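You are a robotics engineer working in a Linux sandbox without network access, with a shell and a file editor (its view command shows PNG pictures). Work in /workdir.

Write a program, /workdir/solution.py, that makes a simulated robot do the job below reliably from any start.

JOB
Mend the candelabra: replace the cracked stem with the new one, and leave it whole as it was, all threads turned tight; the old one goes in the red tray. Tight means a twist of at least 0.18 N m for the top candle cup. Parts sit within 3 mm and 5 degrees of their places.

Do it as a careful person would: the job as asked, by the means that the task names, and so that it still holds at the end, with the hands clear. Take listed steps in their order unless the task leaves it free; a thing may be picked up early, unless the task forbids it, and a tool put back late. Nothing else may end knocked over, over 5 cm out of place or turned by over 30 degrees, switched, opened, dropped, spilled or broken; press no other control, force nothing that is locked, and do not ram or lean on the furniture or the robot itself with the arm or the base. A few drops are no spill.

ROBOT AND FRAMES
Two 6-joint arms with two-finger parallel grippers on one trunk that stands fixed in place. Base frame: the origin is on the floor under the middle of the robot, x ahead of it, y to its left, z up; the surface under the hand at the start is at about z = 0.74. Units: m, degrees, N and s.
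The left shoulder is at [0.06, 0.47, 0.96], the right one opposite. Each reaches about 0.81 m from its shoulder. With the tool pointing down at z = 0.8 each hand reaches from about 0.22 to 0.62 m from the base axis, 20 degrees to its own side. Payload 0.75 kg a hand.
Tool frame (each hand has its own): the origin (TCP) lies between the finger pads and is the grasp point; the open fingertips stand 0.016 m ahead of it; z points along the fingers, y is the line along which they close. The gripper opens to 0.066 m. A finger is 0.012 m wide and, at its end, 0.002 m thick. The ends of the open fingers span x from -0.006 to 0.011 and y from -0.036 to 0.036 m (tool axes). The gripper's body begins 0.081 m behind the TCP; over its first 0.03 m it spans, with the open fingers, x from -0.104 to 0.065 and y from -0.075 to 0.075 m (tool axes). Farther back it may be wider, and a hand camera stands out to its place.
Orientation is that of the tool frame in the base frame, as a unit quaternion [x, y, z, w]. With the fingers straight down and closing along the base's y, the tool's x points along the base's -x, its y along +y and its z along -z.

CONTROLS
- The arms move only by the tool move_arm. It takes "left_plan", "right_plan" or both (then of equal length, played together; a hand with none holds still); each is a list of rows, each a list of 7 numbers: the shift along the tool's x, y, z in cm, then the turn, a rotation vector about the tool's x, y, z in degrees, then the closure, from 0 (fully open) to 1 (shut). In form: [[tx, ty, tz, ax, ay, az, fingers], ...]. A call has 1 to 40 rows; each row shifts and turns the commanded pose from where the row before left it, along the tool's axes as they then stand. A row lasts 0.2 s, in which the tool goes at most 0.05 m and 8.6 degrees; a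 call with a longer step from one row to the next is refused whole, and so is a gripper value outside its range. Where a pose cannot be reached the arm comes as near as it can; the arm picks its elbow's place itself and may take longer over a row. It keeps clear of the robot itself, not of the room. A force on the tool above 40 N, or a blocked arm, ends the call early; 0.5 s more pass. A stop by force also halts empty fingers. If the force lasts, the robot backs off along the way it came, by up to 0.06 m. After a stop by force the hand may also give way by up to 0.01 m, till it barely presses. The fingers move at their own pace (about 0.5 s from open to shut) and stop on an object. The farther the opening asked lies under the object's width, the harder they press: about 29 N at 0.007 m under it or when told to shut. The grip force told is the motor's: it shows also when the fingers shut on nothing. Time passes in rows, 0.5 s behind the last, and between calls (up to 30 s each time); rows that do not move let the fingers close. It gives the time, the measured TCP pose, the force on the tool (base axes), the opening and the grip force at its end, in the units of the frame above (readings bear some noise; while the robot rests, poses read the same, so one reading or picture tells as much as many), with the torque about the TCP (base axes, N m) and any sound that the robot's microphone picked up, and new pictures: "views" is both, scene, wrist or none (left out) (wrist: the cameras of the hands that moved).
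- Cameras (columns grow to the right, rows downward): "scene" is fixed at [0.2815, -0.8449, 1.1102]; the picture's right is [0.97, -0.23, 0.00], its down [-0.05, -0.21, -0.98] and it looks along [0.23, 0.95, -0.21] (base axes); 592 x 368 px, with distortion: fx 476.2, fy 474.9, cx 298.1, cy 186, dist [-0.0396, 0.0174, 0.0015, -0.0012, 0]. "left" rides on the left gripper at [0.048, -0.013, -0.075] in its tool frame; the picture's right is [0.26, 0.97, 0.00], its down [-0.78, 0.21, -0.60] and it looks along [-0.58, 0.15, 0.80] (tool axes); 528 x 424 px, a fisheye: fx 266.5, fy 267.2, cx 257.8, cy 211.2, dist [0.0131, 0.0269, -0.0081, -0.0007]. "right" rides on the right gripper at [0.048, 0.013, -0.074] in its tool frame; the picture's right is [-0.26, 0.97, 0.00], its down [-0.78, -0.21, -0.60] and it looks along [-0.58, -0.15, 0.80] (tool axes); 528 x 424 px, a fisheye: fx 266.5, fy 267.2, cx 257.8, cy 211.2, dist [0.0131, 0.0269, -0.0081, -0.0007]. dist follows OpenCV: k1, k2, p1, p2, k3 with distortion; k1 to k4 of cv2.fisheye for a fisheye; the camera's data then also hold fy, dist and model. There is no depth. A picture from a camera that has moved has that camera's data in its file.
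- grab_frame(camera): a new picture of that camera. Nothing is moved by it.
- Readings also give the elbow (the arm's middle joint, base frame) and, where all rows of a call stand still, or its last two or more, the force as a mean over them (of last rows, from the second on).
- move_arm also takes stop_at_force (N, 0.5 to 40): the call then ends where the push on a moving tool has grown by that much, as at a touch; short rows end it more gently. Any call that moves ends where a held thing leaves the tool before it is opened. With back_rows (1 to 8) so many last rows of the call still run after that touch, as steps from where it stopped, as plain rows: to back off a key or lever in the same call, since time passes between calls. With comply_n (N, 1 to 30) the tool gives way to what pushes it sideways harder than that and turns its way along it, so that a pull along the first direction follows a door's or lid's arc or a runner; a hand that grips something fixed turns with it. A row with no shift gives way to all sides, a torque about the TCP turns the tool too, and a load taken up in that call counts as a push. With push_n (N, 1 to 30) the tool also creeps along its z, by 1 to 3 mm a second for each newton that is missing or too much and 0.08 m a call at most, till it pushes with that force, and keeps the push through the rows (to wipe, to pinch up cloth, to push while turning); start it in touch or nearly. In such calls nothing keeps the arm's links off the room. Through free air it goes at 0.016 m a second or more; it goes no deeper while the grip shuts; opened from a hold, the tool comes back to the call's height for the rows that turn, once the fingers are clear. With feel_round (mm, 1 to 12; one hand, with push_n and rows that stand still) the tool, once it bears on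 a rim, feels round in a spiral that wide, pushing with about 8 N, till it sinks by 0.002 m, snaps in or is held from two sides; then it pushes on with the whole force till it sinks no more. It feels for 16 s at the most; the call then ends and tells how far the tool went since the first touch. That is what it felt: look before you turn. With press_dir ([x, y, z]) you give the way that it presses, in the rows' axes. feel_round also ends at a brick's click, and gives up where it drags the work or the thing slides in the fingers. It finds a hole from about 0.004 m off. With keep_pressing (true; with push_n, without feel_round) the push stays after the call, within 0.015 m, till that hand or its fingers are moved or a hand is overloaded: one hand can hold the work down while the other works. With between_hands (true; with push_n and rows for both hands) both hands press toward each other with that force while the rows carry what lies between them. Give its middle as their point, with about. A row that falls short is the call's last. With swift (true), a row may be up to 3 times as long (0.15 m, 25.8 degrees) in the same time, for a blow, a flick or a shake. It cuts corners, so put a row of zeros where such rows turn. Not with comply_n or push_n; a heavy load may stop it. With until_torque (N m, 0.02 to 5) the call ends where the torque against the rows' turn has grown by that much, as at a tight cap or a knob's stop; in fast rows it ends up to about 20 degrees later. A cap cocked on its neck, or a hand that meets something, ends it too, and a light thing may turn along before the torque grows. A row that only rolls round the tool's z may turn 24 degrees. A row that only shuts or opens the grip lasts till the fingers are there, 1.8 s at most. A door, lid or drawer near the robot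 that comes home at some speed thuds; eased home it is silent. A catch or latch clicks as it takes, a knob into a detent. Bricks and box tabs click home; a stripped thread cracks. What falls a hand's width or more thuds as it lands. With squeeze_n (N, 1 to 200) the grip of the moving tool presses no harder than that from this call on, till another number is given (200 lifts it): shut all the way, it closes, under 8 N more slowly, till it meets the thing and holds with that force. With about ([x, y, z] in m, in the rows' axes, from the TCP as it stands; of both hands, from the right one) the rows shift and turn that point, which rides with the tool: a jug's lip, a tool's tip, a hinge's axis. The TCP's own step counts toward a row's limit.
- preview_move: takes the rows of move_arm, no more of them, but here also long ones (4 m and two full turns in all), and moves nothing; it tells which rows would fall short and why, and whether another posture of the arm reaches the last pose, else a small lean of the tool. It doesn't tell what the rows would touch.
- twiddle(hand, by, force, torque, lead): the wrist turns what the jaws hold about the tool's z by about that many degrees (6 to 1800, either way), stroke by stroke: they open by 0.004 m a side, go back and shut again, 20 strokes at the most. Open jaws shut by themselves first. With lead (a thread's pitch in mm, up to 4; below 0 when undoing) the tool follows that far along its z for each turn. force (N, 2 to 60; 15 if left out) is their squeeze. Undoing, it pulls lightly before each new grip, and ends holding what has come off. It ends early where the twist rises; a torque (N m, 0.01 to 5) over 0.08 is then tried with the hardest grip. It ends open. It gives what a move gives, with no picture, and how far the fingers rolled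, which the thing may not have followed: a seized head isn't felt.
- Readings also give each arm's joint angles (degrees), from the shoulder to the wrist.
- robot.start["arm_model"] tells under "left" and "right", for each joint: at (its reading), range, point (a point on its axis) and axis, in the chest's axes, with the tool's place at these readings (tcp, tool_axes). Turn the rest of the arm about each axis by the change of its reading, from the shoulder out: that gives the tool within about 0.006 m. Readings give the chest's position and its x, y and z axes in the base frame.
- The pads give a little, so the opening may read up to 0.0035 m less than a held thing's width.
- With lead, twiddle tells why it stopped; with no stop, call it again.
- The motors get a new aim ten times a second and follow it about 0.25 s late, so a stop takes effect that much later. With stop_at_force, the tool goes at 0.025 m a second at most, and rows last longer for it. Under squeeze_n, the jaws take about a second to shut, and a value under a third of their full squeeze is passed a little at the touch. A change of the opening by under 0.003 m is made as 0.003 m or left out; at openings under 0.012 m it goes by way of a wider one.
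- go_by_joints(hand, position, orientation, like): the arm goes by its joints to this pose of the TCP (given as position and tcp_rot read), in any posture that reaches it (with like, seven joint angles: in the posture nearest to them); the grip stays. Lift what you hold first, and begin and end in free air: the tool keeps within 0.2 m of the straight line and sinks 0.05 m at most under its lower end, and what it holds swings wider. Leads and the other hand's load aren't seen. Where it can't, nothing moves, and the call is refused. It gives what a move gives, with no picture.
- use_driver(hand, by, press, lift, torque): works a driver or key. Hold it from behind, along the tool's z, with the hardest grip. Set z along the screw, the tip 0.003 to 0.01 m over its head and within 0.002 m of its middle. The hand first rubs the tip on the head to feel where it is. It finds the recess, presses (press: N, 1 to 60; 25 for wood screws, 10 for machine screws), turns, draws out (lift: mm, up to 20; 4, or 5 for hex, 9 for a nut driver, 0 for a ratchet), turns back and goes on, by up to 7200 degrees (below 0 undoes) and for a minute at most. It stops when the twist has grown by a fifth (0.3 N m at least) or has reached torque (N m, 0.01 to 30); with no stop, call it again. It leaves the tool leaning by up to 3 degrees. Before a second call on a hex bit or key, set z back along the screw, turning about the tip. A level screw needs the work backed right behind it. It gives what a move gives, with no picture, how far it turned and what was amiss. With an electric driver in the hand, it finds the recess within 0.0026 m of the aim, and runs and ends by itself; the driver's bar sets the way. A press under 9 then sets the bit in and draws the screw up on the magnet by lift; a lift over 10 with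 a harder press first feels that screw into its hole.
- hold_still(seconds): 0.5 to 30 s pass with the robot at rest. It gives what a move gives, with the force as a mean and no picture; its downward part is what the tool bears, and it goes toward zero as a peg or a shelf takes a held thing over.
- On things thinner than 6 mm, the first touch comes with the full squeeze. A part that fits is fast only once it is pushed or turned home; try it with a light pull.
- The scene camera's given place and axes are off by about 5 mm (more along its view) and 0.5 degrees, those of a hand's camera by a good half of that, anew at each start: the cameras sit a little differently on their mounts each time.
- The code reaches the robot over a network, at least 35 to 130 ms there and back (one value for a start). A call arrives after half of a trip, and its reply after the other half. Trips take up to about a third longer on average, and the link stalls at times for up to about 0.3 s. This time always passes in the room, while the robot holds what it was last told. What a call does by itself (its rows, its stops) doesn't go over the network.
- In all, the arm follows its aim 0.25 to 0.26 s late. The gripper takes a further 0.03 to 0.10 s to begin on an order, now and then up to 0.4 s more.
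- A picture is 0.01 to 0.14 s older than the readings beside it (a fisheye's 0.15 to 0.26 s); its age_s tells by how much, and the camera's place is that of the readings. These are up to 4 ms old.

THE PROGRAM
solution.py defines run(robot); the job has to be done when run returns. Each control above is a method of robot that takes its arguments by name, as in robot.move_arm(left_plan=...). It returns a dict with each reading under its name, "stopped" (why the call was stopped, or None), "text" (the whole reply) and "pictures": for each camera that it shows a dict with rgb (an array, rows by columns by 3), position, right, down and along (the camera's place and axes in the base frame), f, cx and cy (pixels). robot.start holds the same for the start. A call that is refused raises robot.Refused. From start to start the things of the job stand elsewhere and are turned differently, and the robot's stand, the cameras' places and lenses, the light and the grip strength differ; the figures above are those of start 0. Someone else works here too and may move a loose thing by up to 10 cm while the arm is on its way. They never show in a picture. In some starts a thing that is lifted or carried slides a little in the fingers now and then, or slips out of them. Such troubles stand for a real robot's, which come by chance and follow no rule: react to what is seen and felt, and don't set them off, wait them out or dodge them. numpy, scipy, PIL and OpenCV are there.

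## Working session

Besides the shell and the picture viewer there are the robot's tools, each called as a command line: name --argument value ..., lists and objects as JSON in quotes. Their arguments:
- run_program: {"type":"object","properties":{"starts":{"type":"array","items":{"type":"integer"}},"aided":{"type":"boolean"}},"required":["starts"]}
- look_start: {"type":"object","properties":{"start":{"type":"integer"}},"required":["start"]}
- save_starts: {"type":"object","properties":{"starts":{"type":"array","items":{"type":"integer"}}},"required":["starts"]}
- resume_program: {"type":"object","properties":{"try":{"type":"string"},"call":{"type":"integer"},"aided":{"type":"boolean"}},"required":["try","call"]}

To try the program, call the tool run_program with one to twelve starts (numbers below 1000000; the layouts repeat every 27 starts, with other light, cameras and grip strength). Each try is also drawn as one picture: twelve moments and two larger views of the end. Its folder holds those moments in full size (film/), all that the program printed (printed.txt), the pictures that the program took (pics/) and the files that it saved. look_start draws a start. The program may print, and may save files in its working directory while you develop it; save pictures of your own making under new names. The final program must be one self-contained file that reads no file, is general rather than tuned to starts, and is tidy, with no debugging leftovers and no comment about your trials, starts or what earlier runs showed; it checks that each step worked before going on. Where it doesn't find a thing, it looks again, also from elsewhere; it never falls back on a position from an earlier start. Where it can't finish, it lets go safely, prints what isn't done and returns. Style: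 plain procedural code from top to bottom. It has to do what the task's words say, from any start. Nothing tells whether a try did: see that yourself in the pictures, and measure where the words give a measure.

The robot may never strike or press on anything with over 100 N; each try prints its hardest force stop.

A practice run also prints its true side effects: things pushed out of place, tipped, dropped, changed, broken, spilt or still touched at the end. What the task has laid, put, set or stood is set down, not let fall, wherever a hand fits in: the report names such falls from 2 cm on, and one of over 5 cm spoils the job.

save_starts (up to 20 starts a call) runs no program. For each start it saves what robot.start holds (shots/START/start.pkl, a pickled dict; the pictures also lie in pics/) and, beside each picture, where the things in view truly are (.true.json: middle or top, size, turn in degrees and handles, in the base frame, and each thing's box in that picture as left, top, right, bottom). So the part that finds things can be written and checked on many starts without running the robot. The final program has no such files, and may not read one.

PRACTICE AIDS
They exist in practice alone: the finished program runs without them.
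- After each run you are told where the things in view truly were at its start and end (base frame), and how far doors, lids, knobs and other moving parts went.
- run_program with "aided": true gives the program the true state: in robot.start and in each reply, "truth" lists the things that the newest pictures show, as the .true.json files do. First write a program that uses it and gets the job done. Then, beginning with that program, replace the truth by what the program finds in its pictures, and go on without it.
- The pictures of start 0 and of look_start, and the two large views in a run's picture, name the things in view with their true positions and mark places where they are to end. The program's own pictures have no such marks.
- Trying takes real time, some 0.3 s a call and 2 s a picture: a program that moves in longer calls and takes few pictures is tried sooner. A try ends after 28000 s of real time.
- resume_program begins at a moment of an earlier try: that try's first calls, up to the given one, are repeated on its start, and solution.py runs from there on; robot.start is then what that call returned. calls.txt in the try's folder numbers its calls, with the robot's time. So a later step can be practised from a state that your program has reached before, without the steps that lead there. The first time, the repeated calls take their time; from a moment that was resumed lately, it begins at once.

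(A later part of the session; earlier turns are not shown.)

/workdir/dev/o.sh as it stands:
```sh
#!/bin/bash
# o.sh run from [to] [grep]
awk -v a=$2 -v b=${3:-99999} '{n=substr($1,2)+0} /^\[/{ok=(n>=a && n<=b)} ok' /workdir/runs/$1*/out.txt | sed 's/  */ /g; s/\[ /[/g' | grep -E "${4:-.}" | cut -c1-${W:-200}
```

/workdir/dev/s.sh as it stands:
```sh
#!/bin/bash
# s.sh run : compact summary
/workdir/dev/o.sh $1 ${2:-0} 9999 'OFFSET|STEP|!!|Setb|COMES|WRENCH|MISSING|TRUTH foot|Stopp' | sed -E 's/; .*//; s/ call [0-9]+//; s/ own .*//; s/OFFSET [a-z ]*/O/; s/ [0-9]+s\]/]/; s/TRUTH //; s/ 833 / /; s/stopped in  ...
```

run_program --starts '[42,107,110,111,121,113,130,127,38,48]' --aided true

```text
start 42: the program ran to its end; ended at 1143 s after 591 calls; force stops 0; side effects: none; picture: runs/035_start42/film.png
truly, at the start (base frame, m): candelabra foot middle [0.446, 0.056, 0.833], turned -50.0 degrees; new stem middle [0.473, 0.295, 0.773], turned -109.0 degrees; brass collar middle [0.446, 0.056, 0.84], turned -50.0 degrees; brass arm piece middle [0.446, 0.056, 0.87], turned -50.0 degrees; white china ball middle [0.446, 0.056, 0.887], turned -50.0 degrees; brass drip pan middle [0.446, 0.056, 0.909], turned -50.0 degrees; top candle cup middle [0.446, 0.056, 0.933], turned -50.0 degrees; cracked stem middle [0.446, 0.056, 0.8], turned -50.0 degrees; scrap tray top [0.517, -0.123, 0.744], turned -81.0 degrees; red tray middle [0.517, -0.123, 0.754], turned -81.0 degrees; cedar block middle [0.295, -0.385, 0.779], turned -73.0 degrees; brush middle [0.37, -0.385, 0.784], turned -88.0 degrees; folded grey shorts middle [0.336, -0.382, 0.763], turned -89.0 degrees
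truly, at the end (base frame, m): candelabra foot middle [0.446, 0.056, 0.833], turned -52.0 degrees; new stem middle [0.446, 0.055, 0.8], turned 18.0 degrees; brass collar middle [0.446, 0.055, 0.84], turned -53.0 degrees; brass arm piece middle [0.445, 0.056, 0.87], turned -51.0 degrees; white china ball middle [0.446, 0.055, 0.887], turned -53.0 degrees; brass drip pan middle [0.446, 0.055, 0.909], turned -52.0 degrees; top candle cup middle [0.446, 0.056, 0.933], turned 178.0 degrees; cracked stem middle [0.52, -0.12, 0.776], turned -79.0 degrees; scrap tray top [0.517, -0.123, 0.744], turned -81.0 degrees; brush middle [0.37, -0.385, 0.784], turned -88.0 degrees; folded grey shorts middle [0.336, -0.382, 0.763], turned -89.0 degrees; green t-shirt middle [0.57, -0.351, 0.776], its own corners (two of the hem, then the upper outer ends) [[0.491, -0.355, 0.745], [0.563, -0.347, 0.745], [0.619, -0.449, 0.745], [0.515, -0.274, 0.745]], the middle of its top edge [0.654, -0.374, 0.749], 21% lying open; folded black shorts middle [0.323, -0.392, 0.747], turned -91.0 degrees; white tray middle [0.567, -0.36, 0.765], turned -90.0 degrees; red tray middle [0.517, -0.123, 0.754], turned -81.0 degrees; cedar ring middle [0.335, 0.555, 0.79], turned -81.0 degrees
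Setback: the new stem slid in the fingers.
The candle cup is tight: the wrist read 0.37 N m.
The candelabra is mended.
 real 1654 s cpu 143

start 107: the program ran to its end; ended at 1023 s after 562 calls; force stops 0; side effects: none; picture: runs/035_start107/film.png
truly, at the start (base frame, m): candelabra foot middle [0.432, 0.046, 0.833], turned 48.0 degrees; new stem middle [0.503, 0.314, 0.773], turned -52.0 degrees; brass collar middle [0.432, 0.046, 0.84], turned 48.0 degrees; brass arm piece middle [0.432, 0.046, 0.87], turned 48.0 degrees; white china ball middle [0.432, 0.046, 0.887], turned 48.0 degrees; brass drip pan middle [0.432, 0.046, 0.909], turned 48.0 degrees; top candle cup middle [0.432, 0.046, 0.933], turned 48.0 degrees; cracked stem middle [0.432, 0.046, 0.8], turned 48.0 degrees; scrap tray top [0.448, -0.124, 0.744], turned -100.0 degrees; red tray middle [0.448, -0.124, 0.754], turned -100.0 degrees; cedar block middle [0.295, -0.385, 0.779], turned -73.0 degrees; brush middle [0.37, -0.385, 0.784], turned -88.0 degrees; folded grey shorts middle [0.336, -0.382, 0.763], turned -89.0 degrees; folded black shorts middle [0.323, -0.392, 0.747], turned -91.0 degrees
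truly, at the end (base frame, m): candelabra foot middle [0.433, 0.048, 0.833], turned 46.0 degrees; new stem middle [0.433, 0.048, 0.8], turned -103.0 degrees; brass collar middle [0.433, 0.048, 0.84], turned 50.0 degrees; brass arm piece middle [0.434, 0.048, 0.87], turned 46.0 degrees; white china ball middle [0.433, 0.048, 0.887], turned 47.0 degrees; brass drip pan middle [0.433, 0.048, 0.909], turned 47.0 degrees; top candle cup middle [0.433, 0.048, 0.933], turned -97.0 degrees; cracked stem middle [0.456, -0.12, 0.776], turned 22.0 degrees; scrap tray top [0.449, -0.124, 0.744], turned -100.0 degrees; brush middle [0.37, -0.385, 0.784], turned -88.0 degrees; folded grey shorts middle [0.336, -0.382, 0.763], turned -89.0 degrees; cedar block middle [0.295, -0.385, 0.779], turned -73.0 degrees; green t-shirt middle [0.57, -0.351, 0.776], its own corners (two of the hem, then the upper outer ends) [[0.491, -0.355, 0.745], [0.563, -0.347, 0.745], [0.619, -0.449, 0.745], [0.515, -0.274, 0.745]], the middle of its top edge [0.654, -0.374, 0.749], 21% lying open; folded black shorts middle [0.323, -0.392, 0.747], turned -91.0 degrees; red tray middle [0.449, -0.124, 0.754], turned -100.0 degrees; white tray middle [0.567, -0.36, 0.765], turned -90.0 degrees
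Setback: the cracked stem slid in the fingers.
The candle cup is tight: the wrist read 0.36 N m.
The candelabra is mended.
 real 1570 s cpu 115

start 110: the program ran to its end; ended at 914 s after 495 calls; force stops 0; side effects: none; picture: runs/035_start110/film.png
truly, at the start (base frame, m): candelabra foot middle [0.449, 0.038, 0.833], turned -14.0 degrees; new stem middle [0.484, 0.286, 0.773], turned -74.0 degrees; brass collar middle [0.449, 0.038, 0.84], turned -14.0 degrees; brass arm piece middle [0.449, 0.038, 0.87], turned -14.0 degrees; white china ball middle [0.449, 0.038, 0.887], turned -14.0 degrees; brass drip pan middle [0.449, 0.038, 0.909], turned -14.0 degrees; top candle cup middle [0.449, 0.038, 0.933], turned -14.0 degrees; cracked stem middle [0.449, 0.038, 0.8], turned -14.0 degrees; scrap tray top [0.521, -0.115, 0.744], turned -91.0 degrees; red tray middle [0.521, -0.115, 0.754], turned -91.0 degrees; cedar block middle [0.295, -0.385, 0.779], turned -73.0 degrees; brush middle [0.37, -0.385, 0.784], turned -88.0 degrees; folded grey shorts middle [0.336, -0.382, 0.763], turned -89.0 degrees; folded black shorts middle [0.323, -0.392, 0.747], turned -91.0 degrees
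truly, at the end (base frame, m): candelabra foot middle [0.447, 0.037, 0.833], turned -16.0 degrees; new stem middle [0.448, 0.036, 0.8], turned -96.0 degrees; brass collar middle [0.447, 0.037, 0.84], turned -13.0 degrees; brass arm piece middle [0.447, 0.036, 0.87], turned -16.0 degrees; white china ball middle [0.447, 0.036, 0.887], turned -16.0 degrees; brass drip pan middle [0.447, 0.036, 0.909], turned -15.0 degrees; top candle cup middle [0.447, 0.037, 0.933], turned -112.0 degrees; cracked stem middle [0.523, -0.114, 0.776], turned -43.0 degrees; scrap tray top [0.521, -0.115, 0.744], turned -91.0 degrees; brush middle [0.37, -0.385, 0.784], turned -88.0 degrees; folded grey shorts middle [0.336, -0.382, 0.763], turned -89.0 degrees; green t-shirt middle [0.57, -0.351, 0.776], its own corners (two of the hem, then the upper outer ends) [[0.491, -0.355, 0.745], [0.563, -0.347, 0.745], [0.619, -0.449, 0.745], [0.515, -0.274, 0.745]], the middle of its top edge [0.654, -0.374, 0.749], 21% lying open; folded black shorts middle [0.323, -0.392, 0.747], turned -91.0 degrees; white tray middle [0.567, -0.36, 0.765], turned -90.0 degrees; red tray middle [0.521, -0.115, 0.754], turned -91.0 degrees; cedar ring middle [0.335, 0.555, 0.79], turned -81.0 degrees
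The candle cup is tight: the wrist read 0.37 N m.
The candelabra is mended.
 real 1438 s cpu 107

start 111: the program ran to its end; ended at 1014 s after 560 calls; force stops 0; side effects: none; picture: runs/035_start111/film.png
truly, at the start (base frame, m): candelabra foot middle [0.462, 0.057, 0.833], turned -29.0 degrees; new stem middle [0.461, 0.222, 0.773], turned -60.0 degrees; brass collar middle [0.462, 0.057, 0.84], turned -29.0 degrees; brass arm piece middle [0.462, 0.057, 0.87], turned -29.0 degrees; white china ball middle [0.462, 0.057, 0.887], turned -29.0 degrees; brass drip pan middle [0.462, 0.057, 0.909], turned -29.0 degrees; top candle cup middle [0.462, 0.057, 0.933], turned -29.0 degrees; cracked stem middle [0.462, 0.057, 0.8], turned -29.0 degrees; scrap tray top [0.424, -0.161, 0.744], turned -103.0 degrees; red tray middle [0.424, -0.161, 0.754], turned -103.0 degrees; cedar ring middle [0.335, 0.505, 0.79], turned -81.0 degrees; folded orange t-shirt middle [0.336, 0.51, 0.771], turned -89.0 degrees
truly, at the end (base frame, m): candelabra foot middle [0.456, 0.051, 0.833], turned -39.0 degrees; new stem middle [0.457, 0.05, 0.8], turned -88.0 degrees; brass collar middle [0.456, 0.051, 0.84], turned -40.0 degrees; brass arm piece middle [0.456, 0.051, 0.87], turned -39.0 degrees; white china ball middle [0.456, 0.051, 0.887], turned -41.0 degrees; brass drip pan middle [0.456, 0.051, 0.909], turned -38.0 degrees; top candle cup middle [0.456, 0.051, 0.933], turned 82.0 degrees; cracked stem middle [0.427, -0.159, 0.776], turned -59.0 degrees; scrap tray top [0.424, -0.16, 0.744], turned -103.0 degrees; brush middle [0.37, -0.435, 0.784], turned -88.0 degrees; red tray middle [0.424, -0.16, 0.754], turned -103.0 degrees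; folded grey shorts middle [0.336, -0.432, 0.763], turned -89.0 degrees; cedar block middle [0.295, -0.435, 0.779], turned -73.0 degrees; green t-shirt middle [0.57, -0.401, 0.776], its own corners (two of the hem, then the upper outer ends) [[0.491, -0.405, 0.745], [0.563, -0.397, 0.745], [0.619, -0.499, 0.745], [0.515, -0.324, 0.745]], the middle of its top edge [0.654, -0.424, 0.749], 21% lying open; folded black shorts middle [0.323, -0.442, 0.747], turned -91.0 degrees; white tray middle [0.567, -0.41, 0.765], turned -90.0 degrees
Setback: the candle cup is not between the fingers.
The candle cup is tight: the wrist read 0.35 N m.
The candelabra is mended.
 real 1591 s cpu 111

start 121: the program ran to its end; ended at 965 s after 509 calls; force stops 0; side effects: none; picture: runs/035_start121/film.png
truly, at the start (base frame, m): candelabra foot middle [0.378, -0.007, 0.833], turned -71.0 degrees; new stem middle [0.482, 0.282, 0.773], turned -86.0 degrees; brass collar middle [0.378, -0.007, 0.84], turned -71.0 degrees; brass arm piece middle [0.378, -0.007, 0.87], turned -71.0 degrees; white china ball middle [0.378, -0.007, 0.887], turned -71.0 degrees; brass drip pan middle [0.378, -0.007, 0.909], turned -71.0 degrees; top candle cup middle [0.378, -0.007, 0.933], turned -71.0 degrees; cracked stem middle [0.378, -0.007, 0.8], turned -71.0 degrees; scrap tray top [0.478, -0.161, 0.744], turned -89.0 degrees; red tray middle [0.478, -0.161, 0.754], turned -89.0 degrees
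truly, at the end (base frame, m): candelabra foot middle [0.383, -0.006, 0.833], turned -69.0 degrees; new stem middle [0.384, -0.007, 0.8], turned -158.0 degrees; brass collar middle [0.383, -0.007, 0.84], turned -70.0 degrees; brass arm piece middle [0.383, -0.007, 0.87], turned -69.0 degrees; white china ball middle [0.383, -0.007, 0.887], turned -70.0 degrees; brass drip pan middle [0.383, -0.006, 0.909], turned -71.0 degrees; top candle cup middle [0.383, -0.006, 0.933], turned 25.0 degrees; cracked stem middle [0.48, -0.16, 0.776], turned -96.0 degrees; scrap tray top [0.478, -0.161, 0.744], turned -89.0 degrees; brush middle [0.37, -0.435, 0.784], turned -88.0 degrees; folded grey shorts middle [0.336, -0.432, 0.763], turned -89.0 degrees; red tray middle [0.478, -0.161, 0.754], turned -89.0 degrees; green t-shirt middle [0.57, -0.401, 0.776], its own corners (two of the hem, then the upper outer ends) [[0.491, -0.405, 0.745], [0.563, -0.397, 0.745], [0.619, -0.499, 0.745], [0.515, -0.324, 0.745]], the middle of its top edge [0.654, -0.424, 0.749], 21% lying open; folded black shorts middle [0.323, -0.442, 0.747], turned -91.0 degrees; white tray middle [0.567, -0.41, 0.765], turned -90.0 degrees; cedar ring middle [0.335, 0.505, 0.79], turned -81.0 degrees
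The candle cup is tight: the wrist read 0.37 N m.
The candelabra is mended.
 real 1503 s cpu 100

start 113: the program ran to its end; ended at 878 s after 476 calls; force stops 0; side effects: none; picture: runs/035_start113/film.png
truly, at the start (base frame, m): candelabra foot middle [0.529, 0.154, 0.833], turned -19.0 degrees; new stem middle [0.548, 0.278, 0.773], turned -89.0 degrees; brass collar middle [0.529, 0.154, 0.84], turned -19.0 degrees; brass arm piece middle [0.529, 0.154, 0.87], turned -19.0 degrees; white china ball middle [0.529, 0.154, 0.887], turned -19.0 degrees; brass drip pan middle [0.529, 0.154, 0.909], turned -19.0 degrees; top candle cup middle [0.529, 0.154, 0.933], turned -19.0 degrees; cracked stem middle [0.529, 0.154, 0.8], turned -19.0 degrees; scrap tray top [0.515, -0.11, 0.744], turned -109.0 degrees; red tray middle [0.515, -0.11, 0.754], turned -109.0 degrees
truly, at the end (base frame, m): candelabra foot middle [0.531, 0.154, 0.833], turned -20.0 degrees; new stem middle [0.531, 0.154, 0.8], turned -110.0 degrees; brass collar middle [0.531, 0.154, 0.84], turned -20.0 degrees; brass arm piece middle [0.531, 0.154, 0.87], turned -19.0 degrees; white china ball middle [0.531, 0.154, 0.887], turned -20.0 degrees; brass drip pan middle [0.531, 0.154, 0.909], turned -20.0 degrees; top candle cup middle [0.531, 0.154, 0.933], turned -167.0 degrees; cracked stem middle [0.519, -0.11, 0.776], turned -59.0 degrees; scrap tray top [0.515, -0.11, 0.744], turned -109.0 degrees; brush middle [0.42, -0.385, 0.784], turned -88.0 degrees; cedar block middle [0.345, -0.385, 0.779], turned -73.0 degrees; folded grey shorts middle [0.386, -0.382, 0.763], turned -89.0 degrees; folded black shorts middle [0.373, -0.392, 0.747], turned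 -91.0 degrees; green t-shirt middle [0.62, -0.351, 0.776], its own corners (two of the hem, then the upper outer ends) [[0.541, -0.355, 0.745], [0.613, -0.347, 0.745], [0.669, -0.449, 0.745], [0.565, -0.274, 0.745]], the middle of its top edge [0.704, -0.374, 0.749], 21% lying open; red tray middle [0.515, -0.11, 0.754], turned -109.0 degrees; white tray middle [0.617, -0.36, 0.765], turned -90.0 degrees
The candle cup is tight: the wrist read 0.35 N m.
The candelabra is mended.
 real 1392 s cpu 94

start 130: the program ran to its end; ended at 976 s after 519 calls; force stops 0; side effects: none; picture: runs/035_start130/film.png
truly, at the start (base frame, m): candelabra foot middle [0.477, 0.088, 0.833], turned 10.0 degrees; new stem middle [0.458, 0.296, 0.773], turned -106.0 degrees; brass collar middle [0.477, 0.088, 0.84], turned 10.0 degrees; brass arm piece middle [0.477, 0.088, 0.87], turned 10.0 degrees; white china ball middle [0.477, 0.088, 0.887], turned 10.0 degrees; brass drip pan middle [0.477, 0.088, 0.909], turned 10.0 degrees; top candle cup middle [0.477, 0.088, 0.933], turned 10.0 degrees; cracked stem middle [0.477, 0.088, 0.8], turned 10.0 degrees; scrap tray top [0.464, -0.114, 0.744], turned -62.0 degrees; red tray middle [0.464, -0.114, 0.754], turned -62.0 degrees; cedar block middle [0.295, -0.385, 0.779], turned -73.0 degrees; brush middle [0.37, -0.385, 0.784], turned -88.0 degrees; folded grey shorts middle [0.336, -0.382, 0.763], turned -89.0 degrees; cedar ring middle [0.335, 0.555, 0.79], turned -81.0 degrees; folded black shorts middle [0.323, -0.392, 0.747], turned -91.0 degrees; folded orange t-shirt middle [0.336, 0.56, 0.771], turned -89.0 degrees
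truly, at the end (base frame, m): candelabra foot middle [0.477, 0.088, 0.833], turned 9.0 degrees; new stem middle [0.477, 0.087, 0.8], turned -135.0 degrees; brass collar middle [0.477, 0.087, 0.84], turned 8.0 degrees; brass arm piece middle [0.477, 0.087, 0.87], turned 9.0 degrees; white china ball middle [0.477, 0.087, 0.887], turned 9.0 degrees; brass drip pan middle [0.477, 0.088, 0.909], turned 9.0 degrees; top candle cup middle [0.477, 0.088, 0.933], turned -159.0 degrees; cracked stem middle [0.466, -0.113, 0.776], turned -15.0 degrees; scrap tray top [0.464, -0.114, 0.744], turned -62.0 degrees; brush middle [0.37, -0.385, 0.784], turned -88.0 degrees; folded grey shorts middle [0.336, -0.382, 0.763], turned -89.0 degrees; green t-shirt middle [0.57, -0.351, 0.776], its own corners (two of the hem, then the upper outer ends) [[0.491, -0.355, 0.745], [0.563, -0.347, 0.745], [0.619, -0.449, 0.745], [0.515, -0.274, 0.745]], the middle of its top edge [0.654, -0.374, 0.749], 21% lying open; folded black shorts middle [0.323, -0.392, 0.747], turned -91.0 degrees; white tray middle [0.567, -0.36, 0.765], turned -90.0 degrees; red tray middle [0.464, -0.114, 0.754], turned -62.0 degrees; cedar ring middle [0.335, 0.555, 0.79], turned -81.0 degrees
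Setback: the drip pan is not where it was.
The candle cup is tight: the wrist read 0.35 N m.
The candelabra is mended.
 real 1480 s cpu 111

start 127: the program ran to its end; ended at 956 s after 499 calls; force stops 0; side effects: none; picture: runs/035_start127/film.png
truly, at the start (base frame, m): candelabra foot middle [0.482, 0.105, 0.833], turned 12.0 degrees; new stem middle [0.512, 0.32, 0.773], turned -77.0 degrees; brass collar middle [0.482, 0.105, 0.84], turned 12.0 degrees; brass arm piece middle [0.482, 0.105, 0.87], turned 12.0 degrees; white china ball middle [0.482, 0.105, 0.887], turned 12.0 degrees; brass drip pan middle [0.482, 0.105, 0.909], turned 12.0 degrees; top candle cup middle [0.482, 0.105, 0.933], turned 12.0 degrees; cracked stem middle [0.482, 0.105, 0.8], turned 12.0 degrees; scrap tray top [0.456, -0.059, 0.744], turned -89.0 degrees; red tray middle [0.456, -0.059, 0.754], turned -89.0 degrees; cedar block middle [0.295, -0.335, 0.779], turned -73.0 degrees; brush middle [0.37, -0.335, 0.784], turned -88.0 degrees; folded grey shorts middle [0.336, -0.332, 0.763], turned -89.0 degrees; folded black shorts middle [0.323, -0.342, 0.747], turned -91.0 degrees
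truly, at the end (base frame, m): candelabra foot middle [0.476, 0.103, 0.833], turned 0.0 degrees; new stem middle [0.476, 0.102, 0.8], turned -116.0 degrees; brass collar middle [0.476, 0.102, 0.84], turned 0.0 degrees; brass arm piece middle [0.476, 0.102, 0.87], turned 0.0 degrees; white china ball middle [0.476, 0.102, 0.887], turned 0.0 degrees; brass drip pan middle [0.476, 0.102, 0.909], turned 0.0 degrees; top candle cup middle [0.476, 0.103, 0.933], turned -117.0 degrees; cracked stem middle [0.461, -0.058, 0.776], turned -21.0 degrees; scrap tray top [0.456, -0.059, 0.744], turned -89.0 degrees; brush middle [0.37, -0.335, 0.784], turned -88.0 degrees; folded grey shorts middle [0.336, -0.332, 0.763], turned -89.0 degrees; green t-shirt middle [0.57, -0.301, 0.776], its own corners (two of the hem, then the upper outer ends) [[0.491, -0.305, 0.745], [0.563, -0.297, 0.745], [0.619, -0.399, 0.745], [0.515, -0.224, 0.745]], the middle of its top edge [0.654, -0.324, 0.749], 21% lying open; folded black shorts middle [0.323, -0.342, 0.747], turned -91.0 degrees; white tray middle [0.567, -0.31, 0.765], turned -90.0 degrees; red tray middle [0.456, -0.059, 0.754], turned -89.0 degrees; cedar ring middle [0.335, 0.605, 0.79], turned -81.0 degrees
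Setback: the arm piece is not where it was.
The candle cup is tight: the wrist read 0.35 N m.
The candelabra is mended.
 real 1503 s cpu 138

start 38: the program ran to its end; ended at 1008 s after 518 calls; force stops 0; side effects: none; picture: runs/035_start38/film.png
truly, at the start (base frame, m): candelabra foot middle [0.398, 0.098, 0.833], turned -41.0 degrees; new stem middle [0.466, 0.265, 0.773], turned -113.0 degrees; brass collar middle [0.398, 0.098, 0.84], turned -41.0 degrees; brass arm piece middle [0.398, 0.098, 0.87], turned -41.0 degrees; white china ball middle [0.398, 0.098, 0.887], turned -41.0 degrees; brass drip pan middle [0.398, 0.098, 0.909], turned -41.0 degrees; top candle cup middle [0.398, 0.098, 0.933], turned -41.0 degrees; cracked stem middle [0.398, 0.098, 0.8], turned -41.0 degrees; scrap tray top [0.496, -0.159, 0.744], turned -94.0 degrees; cedar ring middle [0.335, 0.505, 0.79], turned -81.0 degrees; red tray middle [0.496, -0.159, 0.754], turned -94.0 degrees; folded orange t-shirt middle [0.336, 0.51, 0.771], turned -89.0 degrees; folded red t-shirt middle [0.335, 0.502, 0.75], turned -91.0 degrees; blue shorts middle [0.571, 0.48, 0.775], its own corners (two of the hem, then the upper outer ends) [[0.522, 0.496, 0.745], [0.564, 0.38, 0.745], [0.605, 0.428, 0.745], [0.602, 0.473, 0.745]], the middle of its top edge [0.665, 0.509, 0.749], 26% lying open
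truly, at the end (base frame, m): candelabra foot middle [0.4, 0.098, 0.833], turned -46.0 degrees; new stem middle [0.4, 0.098, 0.8], turned -150.0 degrees; brass collar middle [0.399, 0.098, 0.84], turned -32.0 degrees; brass arm piece middle [0.4, 0.099, 0.87], turned -46.0 degrees; white china ball middle [0.399, 0.099, 0.887], turned -44.0 degrees; brass drip pan middle [0.4, 0.098, 0.909], turned -45.0 degrees; top candle cup middle [0.4, 0.098, 0.933], turned 169.0 degrees; cracked stem middle [0.5, -0.156, 0.776], turned -70.0 degrees; scrap tray top [0.496, -0.159, 0.744], turned -94.0 degrees; brush middle [0.37, -0.435, 0.784], turned -88.0 degrees; folded grey shorts middle [0.336, -0.432, 0.763], turned -89.0 degrees; green t-shirt middle [0.57, -0.401, 0.776], its own corners (two of the hem, then the upper outer ends) [[0.491, -0.405, 0.745], [0.563, -0.397, 0.745], [0.619, -0.499, 0.745], [0.515, -0.324, 0.745]], the middle of its top edge [0.654, -0.424, 0.749], 21% lying open; red tray middle [0.496, -0.159, 0.754], turned -94.0 degrees; folded black shorts middle [0.323, -0.442, 0.747], turned -91.0 degrees; white tray middle [0.567, -0.41, 0.765], turned -90.0 degrees; cedar ring middle [0.336, 0.507, 0.79], turned -81.0 degrees
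Setback: the collar is not between the fingers.
The candle cup is tight: the wrist read 0.38 N m.
The candelabra is mended.
 real 1527 s cpu 124

start 48: the program ran to its end; ended at 978 s after 536 calls; force stops 0; side effects: none; picture: runs/035_start48/film.png
truly, at the start (base frame, m): candelabra foot middle [0.419, 0.159, 0.833], turned -25.0 degrees; new stem middle [0.435, 0.292, 0.773], turned -78.0 degrees; brass collar middle [0.419, 0.159, 0.84], turned -25.0 degrees; brass arm piece middle [0.419, 0.159, 0.87], turned -25.0 degrees; white china ball middle [0.419, 0.159, 0.887], turned -25.0 degrees; brass drip pan middle [0.419, 0.159, 0.909], turned -25.0 degrees; top candle cup middle [0.419, 0.159, 0.933], turned -25.0 degrees; cracked stem middle [0.419, 0.159, 0.8], turned -25.0 degrees; scrap tray top [0.44, -0.128, 0.744], turned -79.0 degrees; red tray middle [0.44, -0.128, 0.754], turned -79.0 degrees; cedar ring middle [0.335, 0.555, 0.79], turned -81.0 degrees; cedar block middle [0.295, -0.385, 0.779], turned -73.0 degrees; folded orange t-shirt middle [0.336, 0.56, 0.771], turned -89.0 degrees; brush middle [0.37, -0.385, 0.784], turned -88.0 degrees; folded grey shorts middle [0.336, -0.382, 0.763], turned -89.0 degrees; folded red t-shirt middle [0.335, 0.552, 0.75], turned -91.0 degrees
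truly, at the end (base frame, m): candelabra foot middle [0.418, 0.159, 0.833], turned -27.0 degrees; new stem middle [0.419, 0.159, 0.8], turned -91.0 degrees; brass collar middle [0.419, 0.158, 0.84], turned -28.0 degrees; brass arm piece middle [0.419, 0.159, 0.87], turned -27.0 degrees; white china ball middle [0.419, 0.159, 0.887], turned -28.0 degrees; brass drip pan middle [0.419, 0.159, 0.909], turned -28.0 degrees; top candle cup middle [0.418, 0.159, 0.933], turned -164.0 degrees; cracked stem middle [0.446, -0.127, 0.776], turned -56.0 degrees; scrap tray top [0.441, -0.127, 0.744], turned -79.0 degrees; brush middle [0.37, -0.385, 0.784], turned -88.0 degrees; folded grey shorts middle [0.336, -0.382, 0.763], turned -89.0 degrees; green t-shirt middle [0.57, -0.351, 0.776], its own corners (two of the hem, then the upper outer ends) [[0.491, -0.355, 0.745], [0.563, -0.347, 0.745], [0.619, -0.449, 0.745], [0.515, -0.274, 0.745]], the middle of its top edge [0.654, -0.374, 0.749], 21% lying open; folded black shorts middle [0.323, -0.392, 0.747], turned -91.0 degrees; red tray middle [0.441, -0.127, 0.754], turned -79.0 degrees; white tray middle [0.567, -0.36, 0.765], turned -90.0 degrees; cedar ring middle [0.335, 0.555, 0.79], turned -81.0 degrees
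Setback: the collar slipped out.
The candle cup is tight: the wrist read 0.39 N m.
The candelabra is mended.
 real 1542 s cpu 118
```

```bash
cd /workdir && cp -r src dev/src_v7; for s in 127 111; do dev/s.sh 035_start$s | cut -c1-900; done
```

```text
[2] STEP 0 prepare ['new stem'] 
[27] STEP 1 loosen ['candle cup'] [56] WRENCH [0.05 0.12 0.13 0.08 0.06 0.07 0.09 0.08 0.06 0.05 0.02 0.02 0.03 0.04 0.05] [85] foot 482 106 y12 t0 
[89] STEP 2 put_aside ['candle cup'] [106] COMES True 
[114] STEP 3 put_aside ['drip pan'] 
[130] STEP 4 put_aside ['ball'] 
[146] STEP 5 put_aside ['arm piece'] 
[171] STEP 6 put_aside ['collar'] 
[186] STEP 7 discard ['cracked stem'] 
[222] STEP 8 mount ['new stem'] [249] O[-2.5 2.6 -8.5] across 3.5 [252] O[-0.2 -1.8 8.4] across -1.0 
[259] STEP 9 mount ['collar'] [271] O[1.3 1.7 -12. ] across -0.0 [276] O[2.3 1.9 6.2] across -0.6 
[283] STEP 10 mount ['arm piece'] Setback: the arm piece is not where it was. [322] O[-0.3 0.9 -2. ] across 0.8 [327] O[0.6 -0.3 6. ] across -0.7 
[345] STEP 11 mount ['ball'] [359] O[0.3 -0.6 -5.4] across -0.6 [366] O[-0.4 -2.5 8.1] across -1.2 
[373] STEP 12 mount ['drip pan'] [387] O[1.4 0.5 -5.9] across -0.8 [390] O[-3.1 -7.3 7.8] across -2.2 
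[397] STEP 13 mount ['candle cup'] [410] O[0.6 -0.4 -5.5] across -0.7 [413] O[0.7 -0.9 2.5] across -1.1 [418] COMES False 
[420] STEP 14 tighten ['candle cup'] [422] foot 484 105 y12 t0 [437] foot 484 105 y11 t0 [442] foot 483 105 y11 t0 [447] foot 482 104 y9 t0 [452] foot 482 104 y8 t0 [460] foot 481 103 y7 t0 [468] foot 480 102 y6 t0 [473] !!  the torque grew by the amount asked [477] foot 476 102 y0 t0 [491] WRENCH [0.07 0.13 0.14 0.15 0.16 0.18 0.23 0.28 0.35] 
[491] STEP 15 inspect ['candle cup'] [494] foot 476 103 y0 t0 

[2] STEP 0 prepare ['new stem'] 
[27] STEP 1 loosen ['candle cup'] [54] WRENCH [0.03 0.06 0.07 0.09 0.11 0.08 0.07 0.1 0.1 0.09 0.06 0.06 0.08 0.08 0.07] [62] foot 463 57 y-29 t0 [69] foot 463 58 y-28 t0 
[89] STEP 2 put_aside ['candle cup'] [109] COMES False [116] COMES True 
[124] STEP 3 put_aside ['drip pan'] 
[140] STEP 4 put_aside ['ball'] 
[158] STEP 5 put_aside ['arm piece'] 
[185] STEP 6 put_aside ['collar'] 
[201] STEP 7 discard ['cracked stem'] 
[238] STEP 8 mount ['new stem'] [271] O[-1.4 -2.2 -5.5] across -0.3 [274] O[-1.9 -3.4 -1.1] across -0.7 [278] O[-1.8 -1.4 17.4] across 0.5 [285] foot 465 56 y-27 t0 
[285] STEP 9 mount ['collar'] [297] O[1.2 0. -10.2] across -0.9 [304] O[2.4 1.8 7.3] across -0.6 
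[311] STEP 10 mount ['arm piece'] [324] O[1.9 1.3 -1.6] across -0.6 [331] O[0.8 0.8 9.2] across -0.1 
[347] STEP 11 mount ['ball'] [362] O[-0.8 2.5 -2.4] across 2.2 [369] O[1. -0.1 7.2] across -0.8 
[376] STEP 12 mount ['drip pan'] [388] O[-1. -0.4 -8.3] across 0.5 [395] O[0.3 -1.2 3.9] across -1.0 
[414] STEP 13 mount ['candle cup'] [426] O[-0.1 -1.2 -9.2] across -0.7 [431] O[0.1 -0.2 2.5] across -0.2 [436] COMES False 
[438] STEP 14 tighten ['candle cup'] [440] foot 465 56 y-28 t0 [452] foot 465 55 y-28 t0 [458] foot 464 55 y-29 t0 [463] foot 463 54 y-31 t0 [473] foot 462 54 y-32 t0 [481] foot 461 53 y-33 t0 [487] foot 459 52 y-35 t0 [491] !!  the torque grew by the amount asked [495] foot 458 51 y-37 t0 Setback: the candle cup is not between the fingers. [529] !!  the torque grew by the amount asked [533] foot 456 51 y-38 t0 [552] WRENCH [0.07 0.15 0.21 0.25 0.21 0.21 0.21 0.17 0.2 0.27 0.32 0.35] 
[552] STEP 15 inspect ['candle cup'] [555] foot 456 51 y-39 t0 
```

View /workdir/runs/035_start127/film.png

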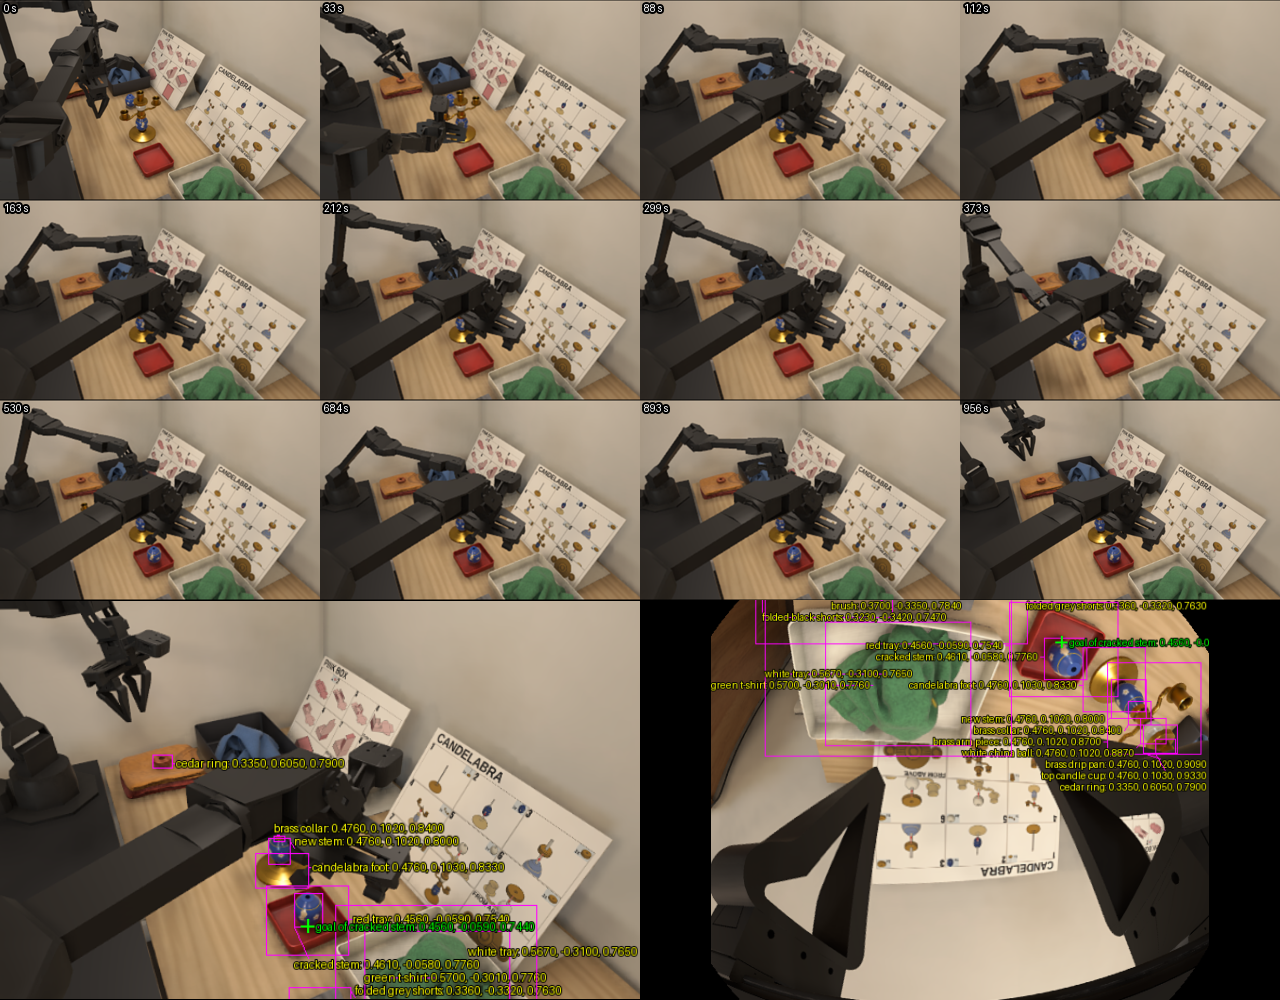

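```bash
cd /workdir && ls runs/035_start127/ runs/035_start127/film | head -40; python3 - <<'EOF'
import cv2
im=cv2.imread('/workdir/start0/pics/000_scene.png'); print(im.shape)
c=im[80:330,330:592]
cv2.imwrite('/workdir/dev/m.png',cv2.resize(c,None,fx=4,fy=4,interpolation=cv2.INTER_CUBIC))
EOF
```

```text
runs/035_start127/:
calls.txt
film
film.png
fits.pkl
log.pkl
out.txt
pics
printed.txt
snap.txt
snaps.pkl
solution.py

runs/035_start127/film:
00_0s.png
01_33s.png
02_88s.png
03_112s.png
04_163s.png
05_212s.png
06_299s.png
07_373s.png
08_530s.png
09_684s.png
10_893s.png
11_956s.png
(368, 592, 3)
```

View /workdir/dev/m.png

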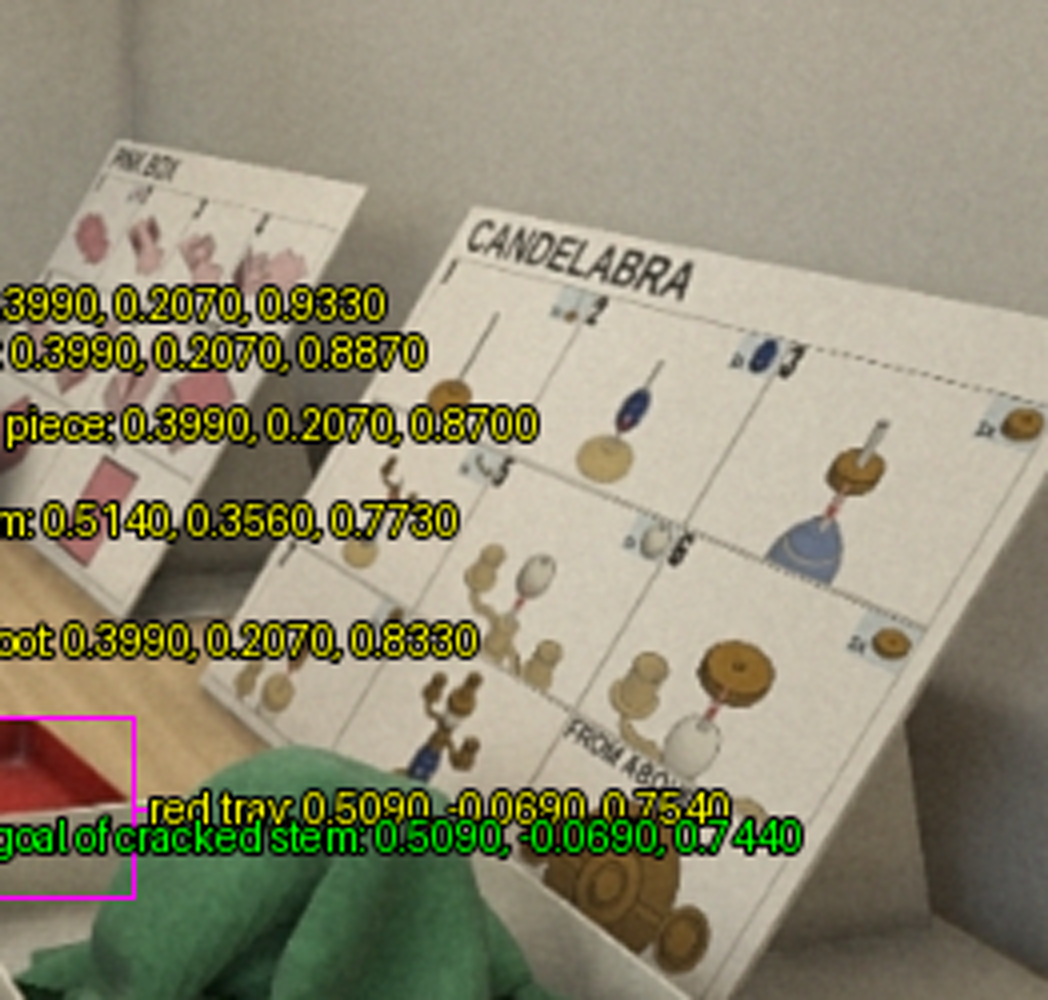

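```bash
cd /workdir && W=150 dev/o.sh 035_start127 420 480 | grep -v 'brass1 ' | cut -c1-140
```

```text
[420 815s] mv l 4 [477.6 123.9 991.7] err [-0.3 1.6 0.2] q [-14. 80. 63.] F [-0.2 0. 0.2] gap 44.6
[420 815s] STEP 14 call 420 tighten ['candle cup']
[421 818s] mv l 10 [471.8 110.2 999.8] err [-1.2 0.4 -1.6] q [1. 92. 0.] F [5.4 -4.4 2.3] gap 66.0
[422 818s] TRUTH foot 484 105 833 y12 t0; new 484 104 800 y-104 t0; collar 484 104 840 y12 t0; piece 484 104 870 y12 t0; ball 485 104 887 y1
[422 818s] fit#333 l brass3 [478.1 105.9 921.6] tilt [0.9 -1.4] yaw -67 sc 0.68 sup 0.68 n 107
[422 818s] fit#334 l brass3 [478.2 105.9 921.4] tilt [1.5 -0.6] yaw -66 sc 0.69 sup 0.69 n 108
[423 820s] mv l 2 [476.8 106.8 982.7] err [-0.4 -0. -0.7] q [0. 91. 0.] F [3.1 -2.7 1.3] gap 66.0
[424 822s] mv l 5 [479.5 105.3 945.3] err [0.3 0.3 -3.1] q [1. 90. 0.] F [4.4 -3.2 -0.4] gap 66.0
[425 822s] fit#337 l brass3 [476.7 106.9 922.8] tilt [-0.5 -0.7] yaw -66 sc 0.63 sup 0.64 n 166
[425 822s] fit#338 l brass3 [477. 106.2 921.6] tilt [1.9 -0.8] yaw -66 sc 0.54 sup 0.48 n 164
[426 823s] mv l 1 [474.7 109.1 946.9] err [-2.7 3.4 -1.9] q [1. 90. 0.] F [-0.4 1.1 -1.3] gap 66.0
[427 824s] mv l 1 [477.3 106.9 947.3] err [-0.2 1.2 -1.6] q [1. 90. 0.] F [1.1 -1. 0.1] gap 66.0
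[428 826s] mv l 1 [477.3 106.2 945.8] err [-0.1 0.5 -3. ] q [0. 89. 0.] F [2.4 -1.3 0.6] gap 66.0
[429 828s] roll -157.03 lag -0.26 [477.1 106.6 945.4] F [6. -5.9 0.3] Tr -0.00 gap 66.0
[430 828s] fit#341 l brass3 [479.1 104.8 923.4] tilt [0.5 -0.8] yaw -66 sc 0.85 sup 0.95 n 167
[431 830s] mv l 1 [477.3 107.1 947.5] err [-1. 0.9 -1.9] q [1. 89. -157.] F [5.7 -4. 0.9] gap 66.0
[432 831s] mv l 1 [478.1 106.1 950.9] err [-0.3 -0.1 1.5] q [1. 89. -157.] F [0.5 -1. -0.4] gap 66.0
[433 834s] gap l 0 -> 28.4 [477. 107.6 949.4]
[434 840s] roll 157.17 lag 0.54 [476.3 106.5 948.6] F [-2.2 1.4 0.1] Tr 0.03 gap 28.4
[435 840s] gap l 44.5 -> 44.6 [476.4 106.5 948.7]
[436 844s] roll -156.87 lag -0.42 [476.7 106.5 948.2] F [4.4 -3.8 1.8] Tr 0.03 gap 44.6
[437 844s] TRUTH foot 484 105 833 y11 t0; ball 484 104 887 y12 t0; cup 484 105 939 y-88 t0
[437 844s] fit#344 l brass3 [478.4 104.9 923.6] tilt [0.7 -0.8] yaw -22 sc 0.81 sup 0.88 n 166
[438 846s] gap l 0 -> 29.0 [476.7 107.4 948.5]
[439 852s] roll 157.26 lag 0.45 [475.8 106.3 947.2] F [-0.7 0.7 0.5] Tr -0.01 gap 29.0
[440 853s] gap l 44.5 -> 43.9 [475.8 106.4 947.3]
[441 856s] roll -156.86 lag -0.43 [476.7 106.5 948.5] F [3.4 -3.8 1.1] Tr -0.01 gap 43.9
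[442 856s] TRUTH foot 483 105 833 y11 t0; new 484 104 800 y-105 t0; collar 484 104 840 y11 t0; piece 484 104 870 y11 t0; cup 483 105 938 y-4
[442 856s] fit#347 l brass3 [478.2 104.4 920.6] tilt [0.7 -0.8] yaw 25 sc 0.81 sup 0.89 n 158
[443 859s] gap l 0 -> 29.0 [476.5 106.5 948.2]
[444 865s] roll 157.29 lag 0.42 [473.9 106. 947.3] F [-3.5 2.7 -1. ] Tr 0.05 gap 28.4
[445 866s] gap l 44.5 -> 44.6 [475.6 106.5 947.8]
[446 869s] roll -157.05 lag -0.24 [476. 106.2 947.5] F [4.7 -3.7 1.3] Tr 0.02 gap 44.6
[447 869s] TRUTH foot 482 104 833 y9 t0; new 483 103 800 y-106 t0; collar 483 103 840 y10 t0; piece 483 103 870 y10 t0; ball 483 103 887 y10
[447 869s] fit#350 l brass3 [477.1 104.3 919.3] tilt [0.8 -0.8] yaw 70 sc 0.81 sup 0.87 n 163
[448 872s] gap l 0 -> 29.0 [475.8 106.3 947.4]
[449 877s] roll 157.07 lag 0.64 [474.6 105.4 947.7] F [2.6 -2.8 0. ] Tr 0.03 gap 29.0
[450 878s] gap l 44.5 -> 44.2 [475.6 106.2 948.7]
[451 882s] roll -156.83 lag -0.46 [476.4 105.6 949.7] F [3.7 -2.2 1.4] Tr -0.01 gap 44.2
[452 882s] TRUTH foot 482 104 833 y8 t0; new 482 103 800 y-107 t0; collar 482 103 840 y9 t0; piece 482 103 870 y9 t0; ball 482 103 887 y9 t0
[452 882s] fit#353 l brass3 [476. 103.6 920.4] tilt [0.9 -0.7] yaw 115 sc 0.79 sup 0.84 n 157
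[453 883s] mv l 1 [473.7 106.6 944.4] err [-1.9 1.1 -1.9] q [1. 89. -157.] F [-3.7 3.5 -2.1] gap 44.2
[454 884s] mv l 1 [473.9 106.4 944.9] err [-1.3 1.3 -1.5] q [1. 89. -157.] F [-2.5 3.3 -1.9] gap 44.2
[455 885s] mv l 1 [474.4 106.1 943.7] err [-0.9 1. -2.6] q [0. 89. -157.] F [-0.9 0.9 -1.7] gap 44.2
[456 887s] gap l 0 -> 29.0 [474.6 106.3 943.8]
[457 893s] roll 157.27 lag 0.44 [473.6 104.6 942.7] F [0.9 -2.3 0.8] Tr 0.01 gap 28.1
[458 894s] gap l 44.5 -> 44.2 [472.8 105.4 942.9]
[459 897s] roll -156.8 lag -0.49 [473.4 105.7 943. ] F [-0.9 0.9 -1.5] Tr -0.01 gap 44.2
[460 897s] TRUTH foot 481 103 833 y7 t0; new 481 102 800 y-108 t0; collar 481 102 840 y8 t0; piece 481 102 870 y8 t0; ball 481 102 887 y8 t0
[460 897s] fit#356 l brass3 [475.1 103.3 919.1] tilt [0.8 -0.8] yaw 160 sc 0.81 sup 0.87 n 165
[461 898s] mv l 1 [473.7 105.7 942.3] err [-0.8 0.8 -2.8] q [1. 89. -157.] F [-1.8 1.7 -1. ] gap 44.2
[462 900s] mv l 1 [473.3 105.7 943.1] err [-1. 1.2 -2. ] q [1. 88. -157.] F [2.9 -1.4 0.4] gap 44.2
[463 901s] mv l 1 [473.8 105.4 942.2] err [-0.8 0.7 -2.9] q [1. 88. -157.] F [4.6 -3.6 1.1] gap 44.2
[464 903s] gap l 0 -> 28.7 [473.8 105.6 942.2]
[465 909s] roll 156.97 lag 0.74 [472.5 104.3 942.1] F [4.3 -3.6 -1.1] Tr 0.06 gap 29.0
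[466 910s] gap l 44.5 -> 44.9 [472.2 104.8 941.4]
[467 913s] roll -157.09 lag -0.2 [471.6 105.9 941.7] F [-3.5 3.3 -0.9] Tr -0.02 gap 44.9
[468 913s] TRUTH foot 480 102 833 y6 t0; new 480 101 800 y-109 t0; collar 480 101 840 y6 t0; piece 480 101 870 y6 t0; ball 480 101 887 y7 t0
[468 913s] fit#359 l brass3 [473.5 103. 918.2] tilt [1. -0.9] yaw -153 sc 0.85 sup 0.90 n 144
[469 915s] mv l 1 [471.4 106.2 940. ] err [-1.5 1.7 -4.2] q [0. 88. -157.] F [2.8 -3.2 0.5] gap 44.9
[470 916s] mv l 1 [471.7 105.7 942. ] err [-1.2 1.2 -2.2] q [1. 88. -157.] F [3. -3.3 1.7] gap 44.9
[471 917s] mv l 1 [471.8 105.2 943.4] err [-1.1 0.8 -0.8] q [0. 88. -157.] F [0.3 -0.8 -0.1] gap 44.9
[472 920s] gap l 0 -> 28.7 [472.1 105.9 942.2]
[473 924s] !! stopped in row 13 (left hand): the torque grew by the amount asked; the commanded pose is now the measured one ['stopped in ro
[474 925s] ANCHOR l go_by_joints moved [0.01 0.05 -0.07 0. 0.01 -0.21]
[474 925s] roll 114.35 lag 0.21 [468.9 103.1 942.1] F [3.7 -3. 4.2] Tr -0.01 gap 28.1
[475 926s] gap l 44.5 -> 44.2 [469.4 102.8 941.9]
[476 928s] roll -27.32 lag -0.47 [469.7 103.2 941.6] F [0. -0.2 0.4] Tr -0.03 gap 44.2
[477 928s] TRUTH foot 476 102 833 y0 t0; new 476 102 800 y-116 t0; collar 476 102 840 y0 t0; piece 476 102 870 y0 t0; ball 476 102 887 y1 t0
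[477 928s] fit#362 l brass3 [468.6 103.9 916.9] tilt [-1. 0.1] yaw -66 sc 0.61 sup 0.60 n 160
[477 928s] fit#363 l brass3 [470.1 104.8 921.5] tilt [0.7 -0.8] yaw -67 sc 0.25 sup 0.20 n 164
[478 930s] gap l 0 -> 27.7 [468.9 103.8 941.6]
[480 932s] roll -24.61 lag 0.83 [469.3 103.7 941.2] F [4.1 -4.8 17.7] Tr 0.13 gap 27.7
```

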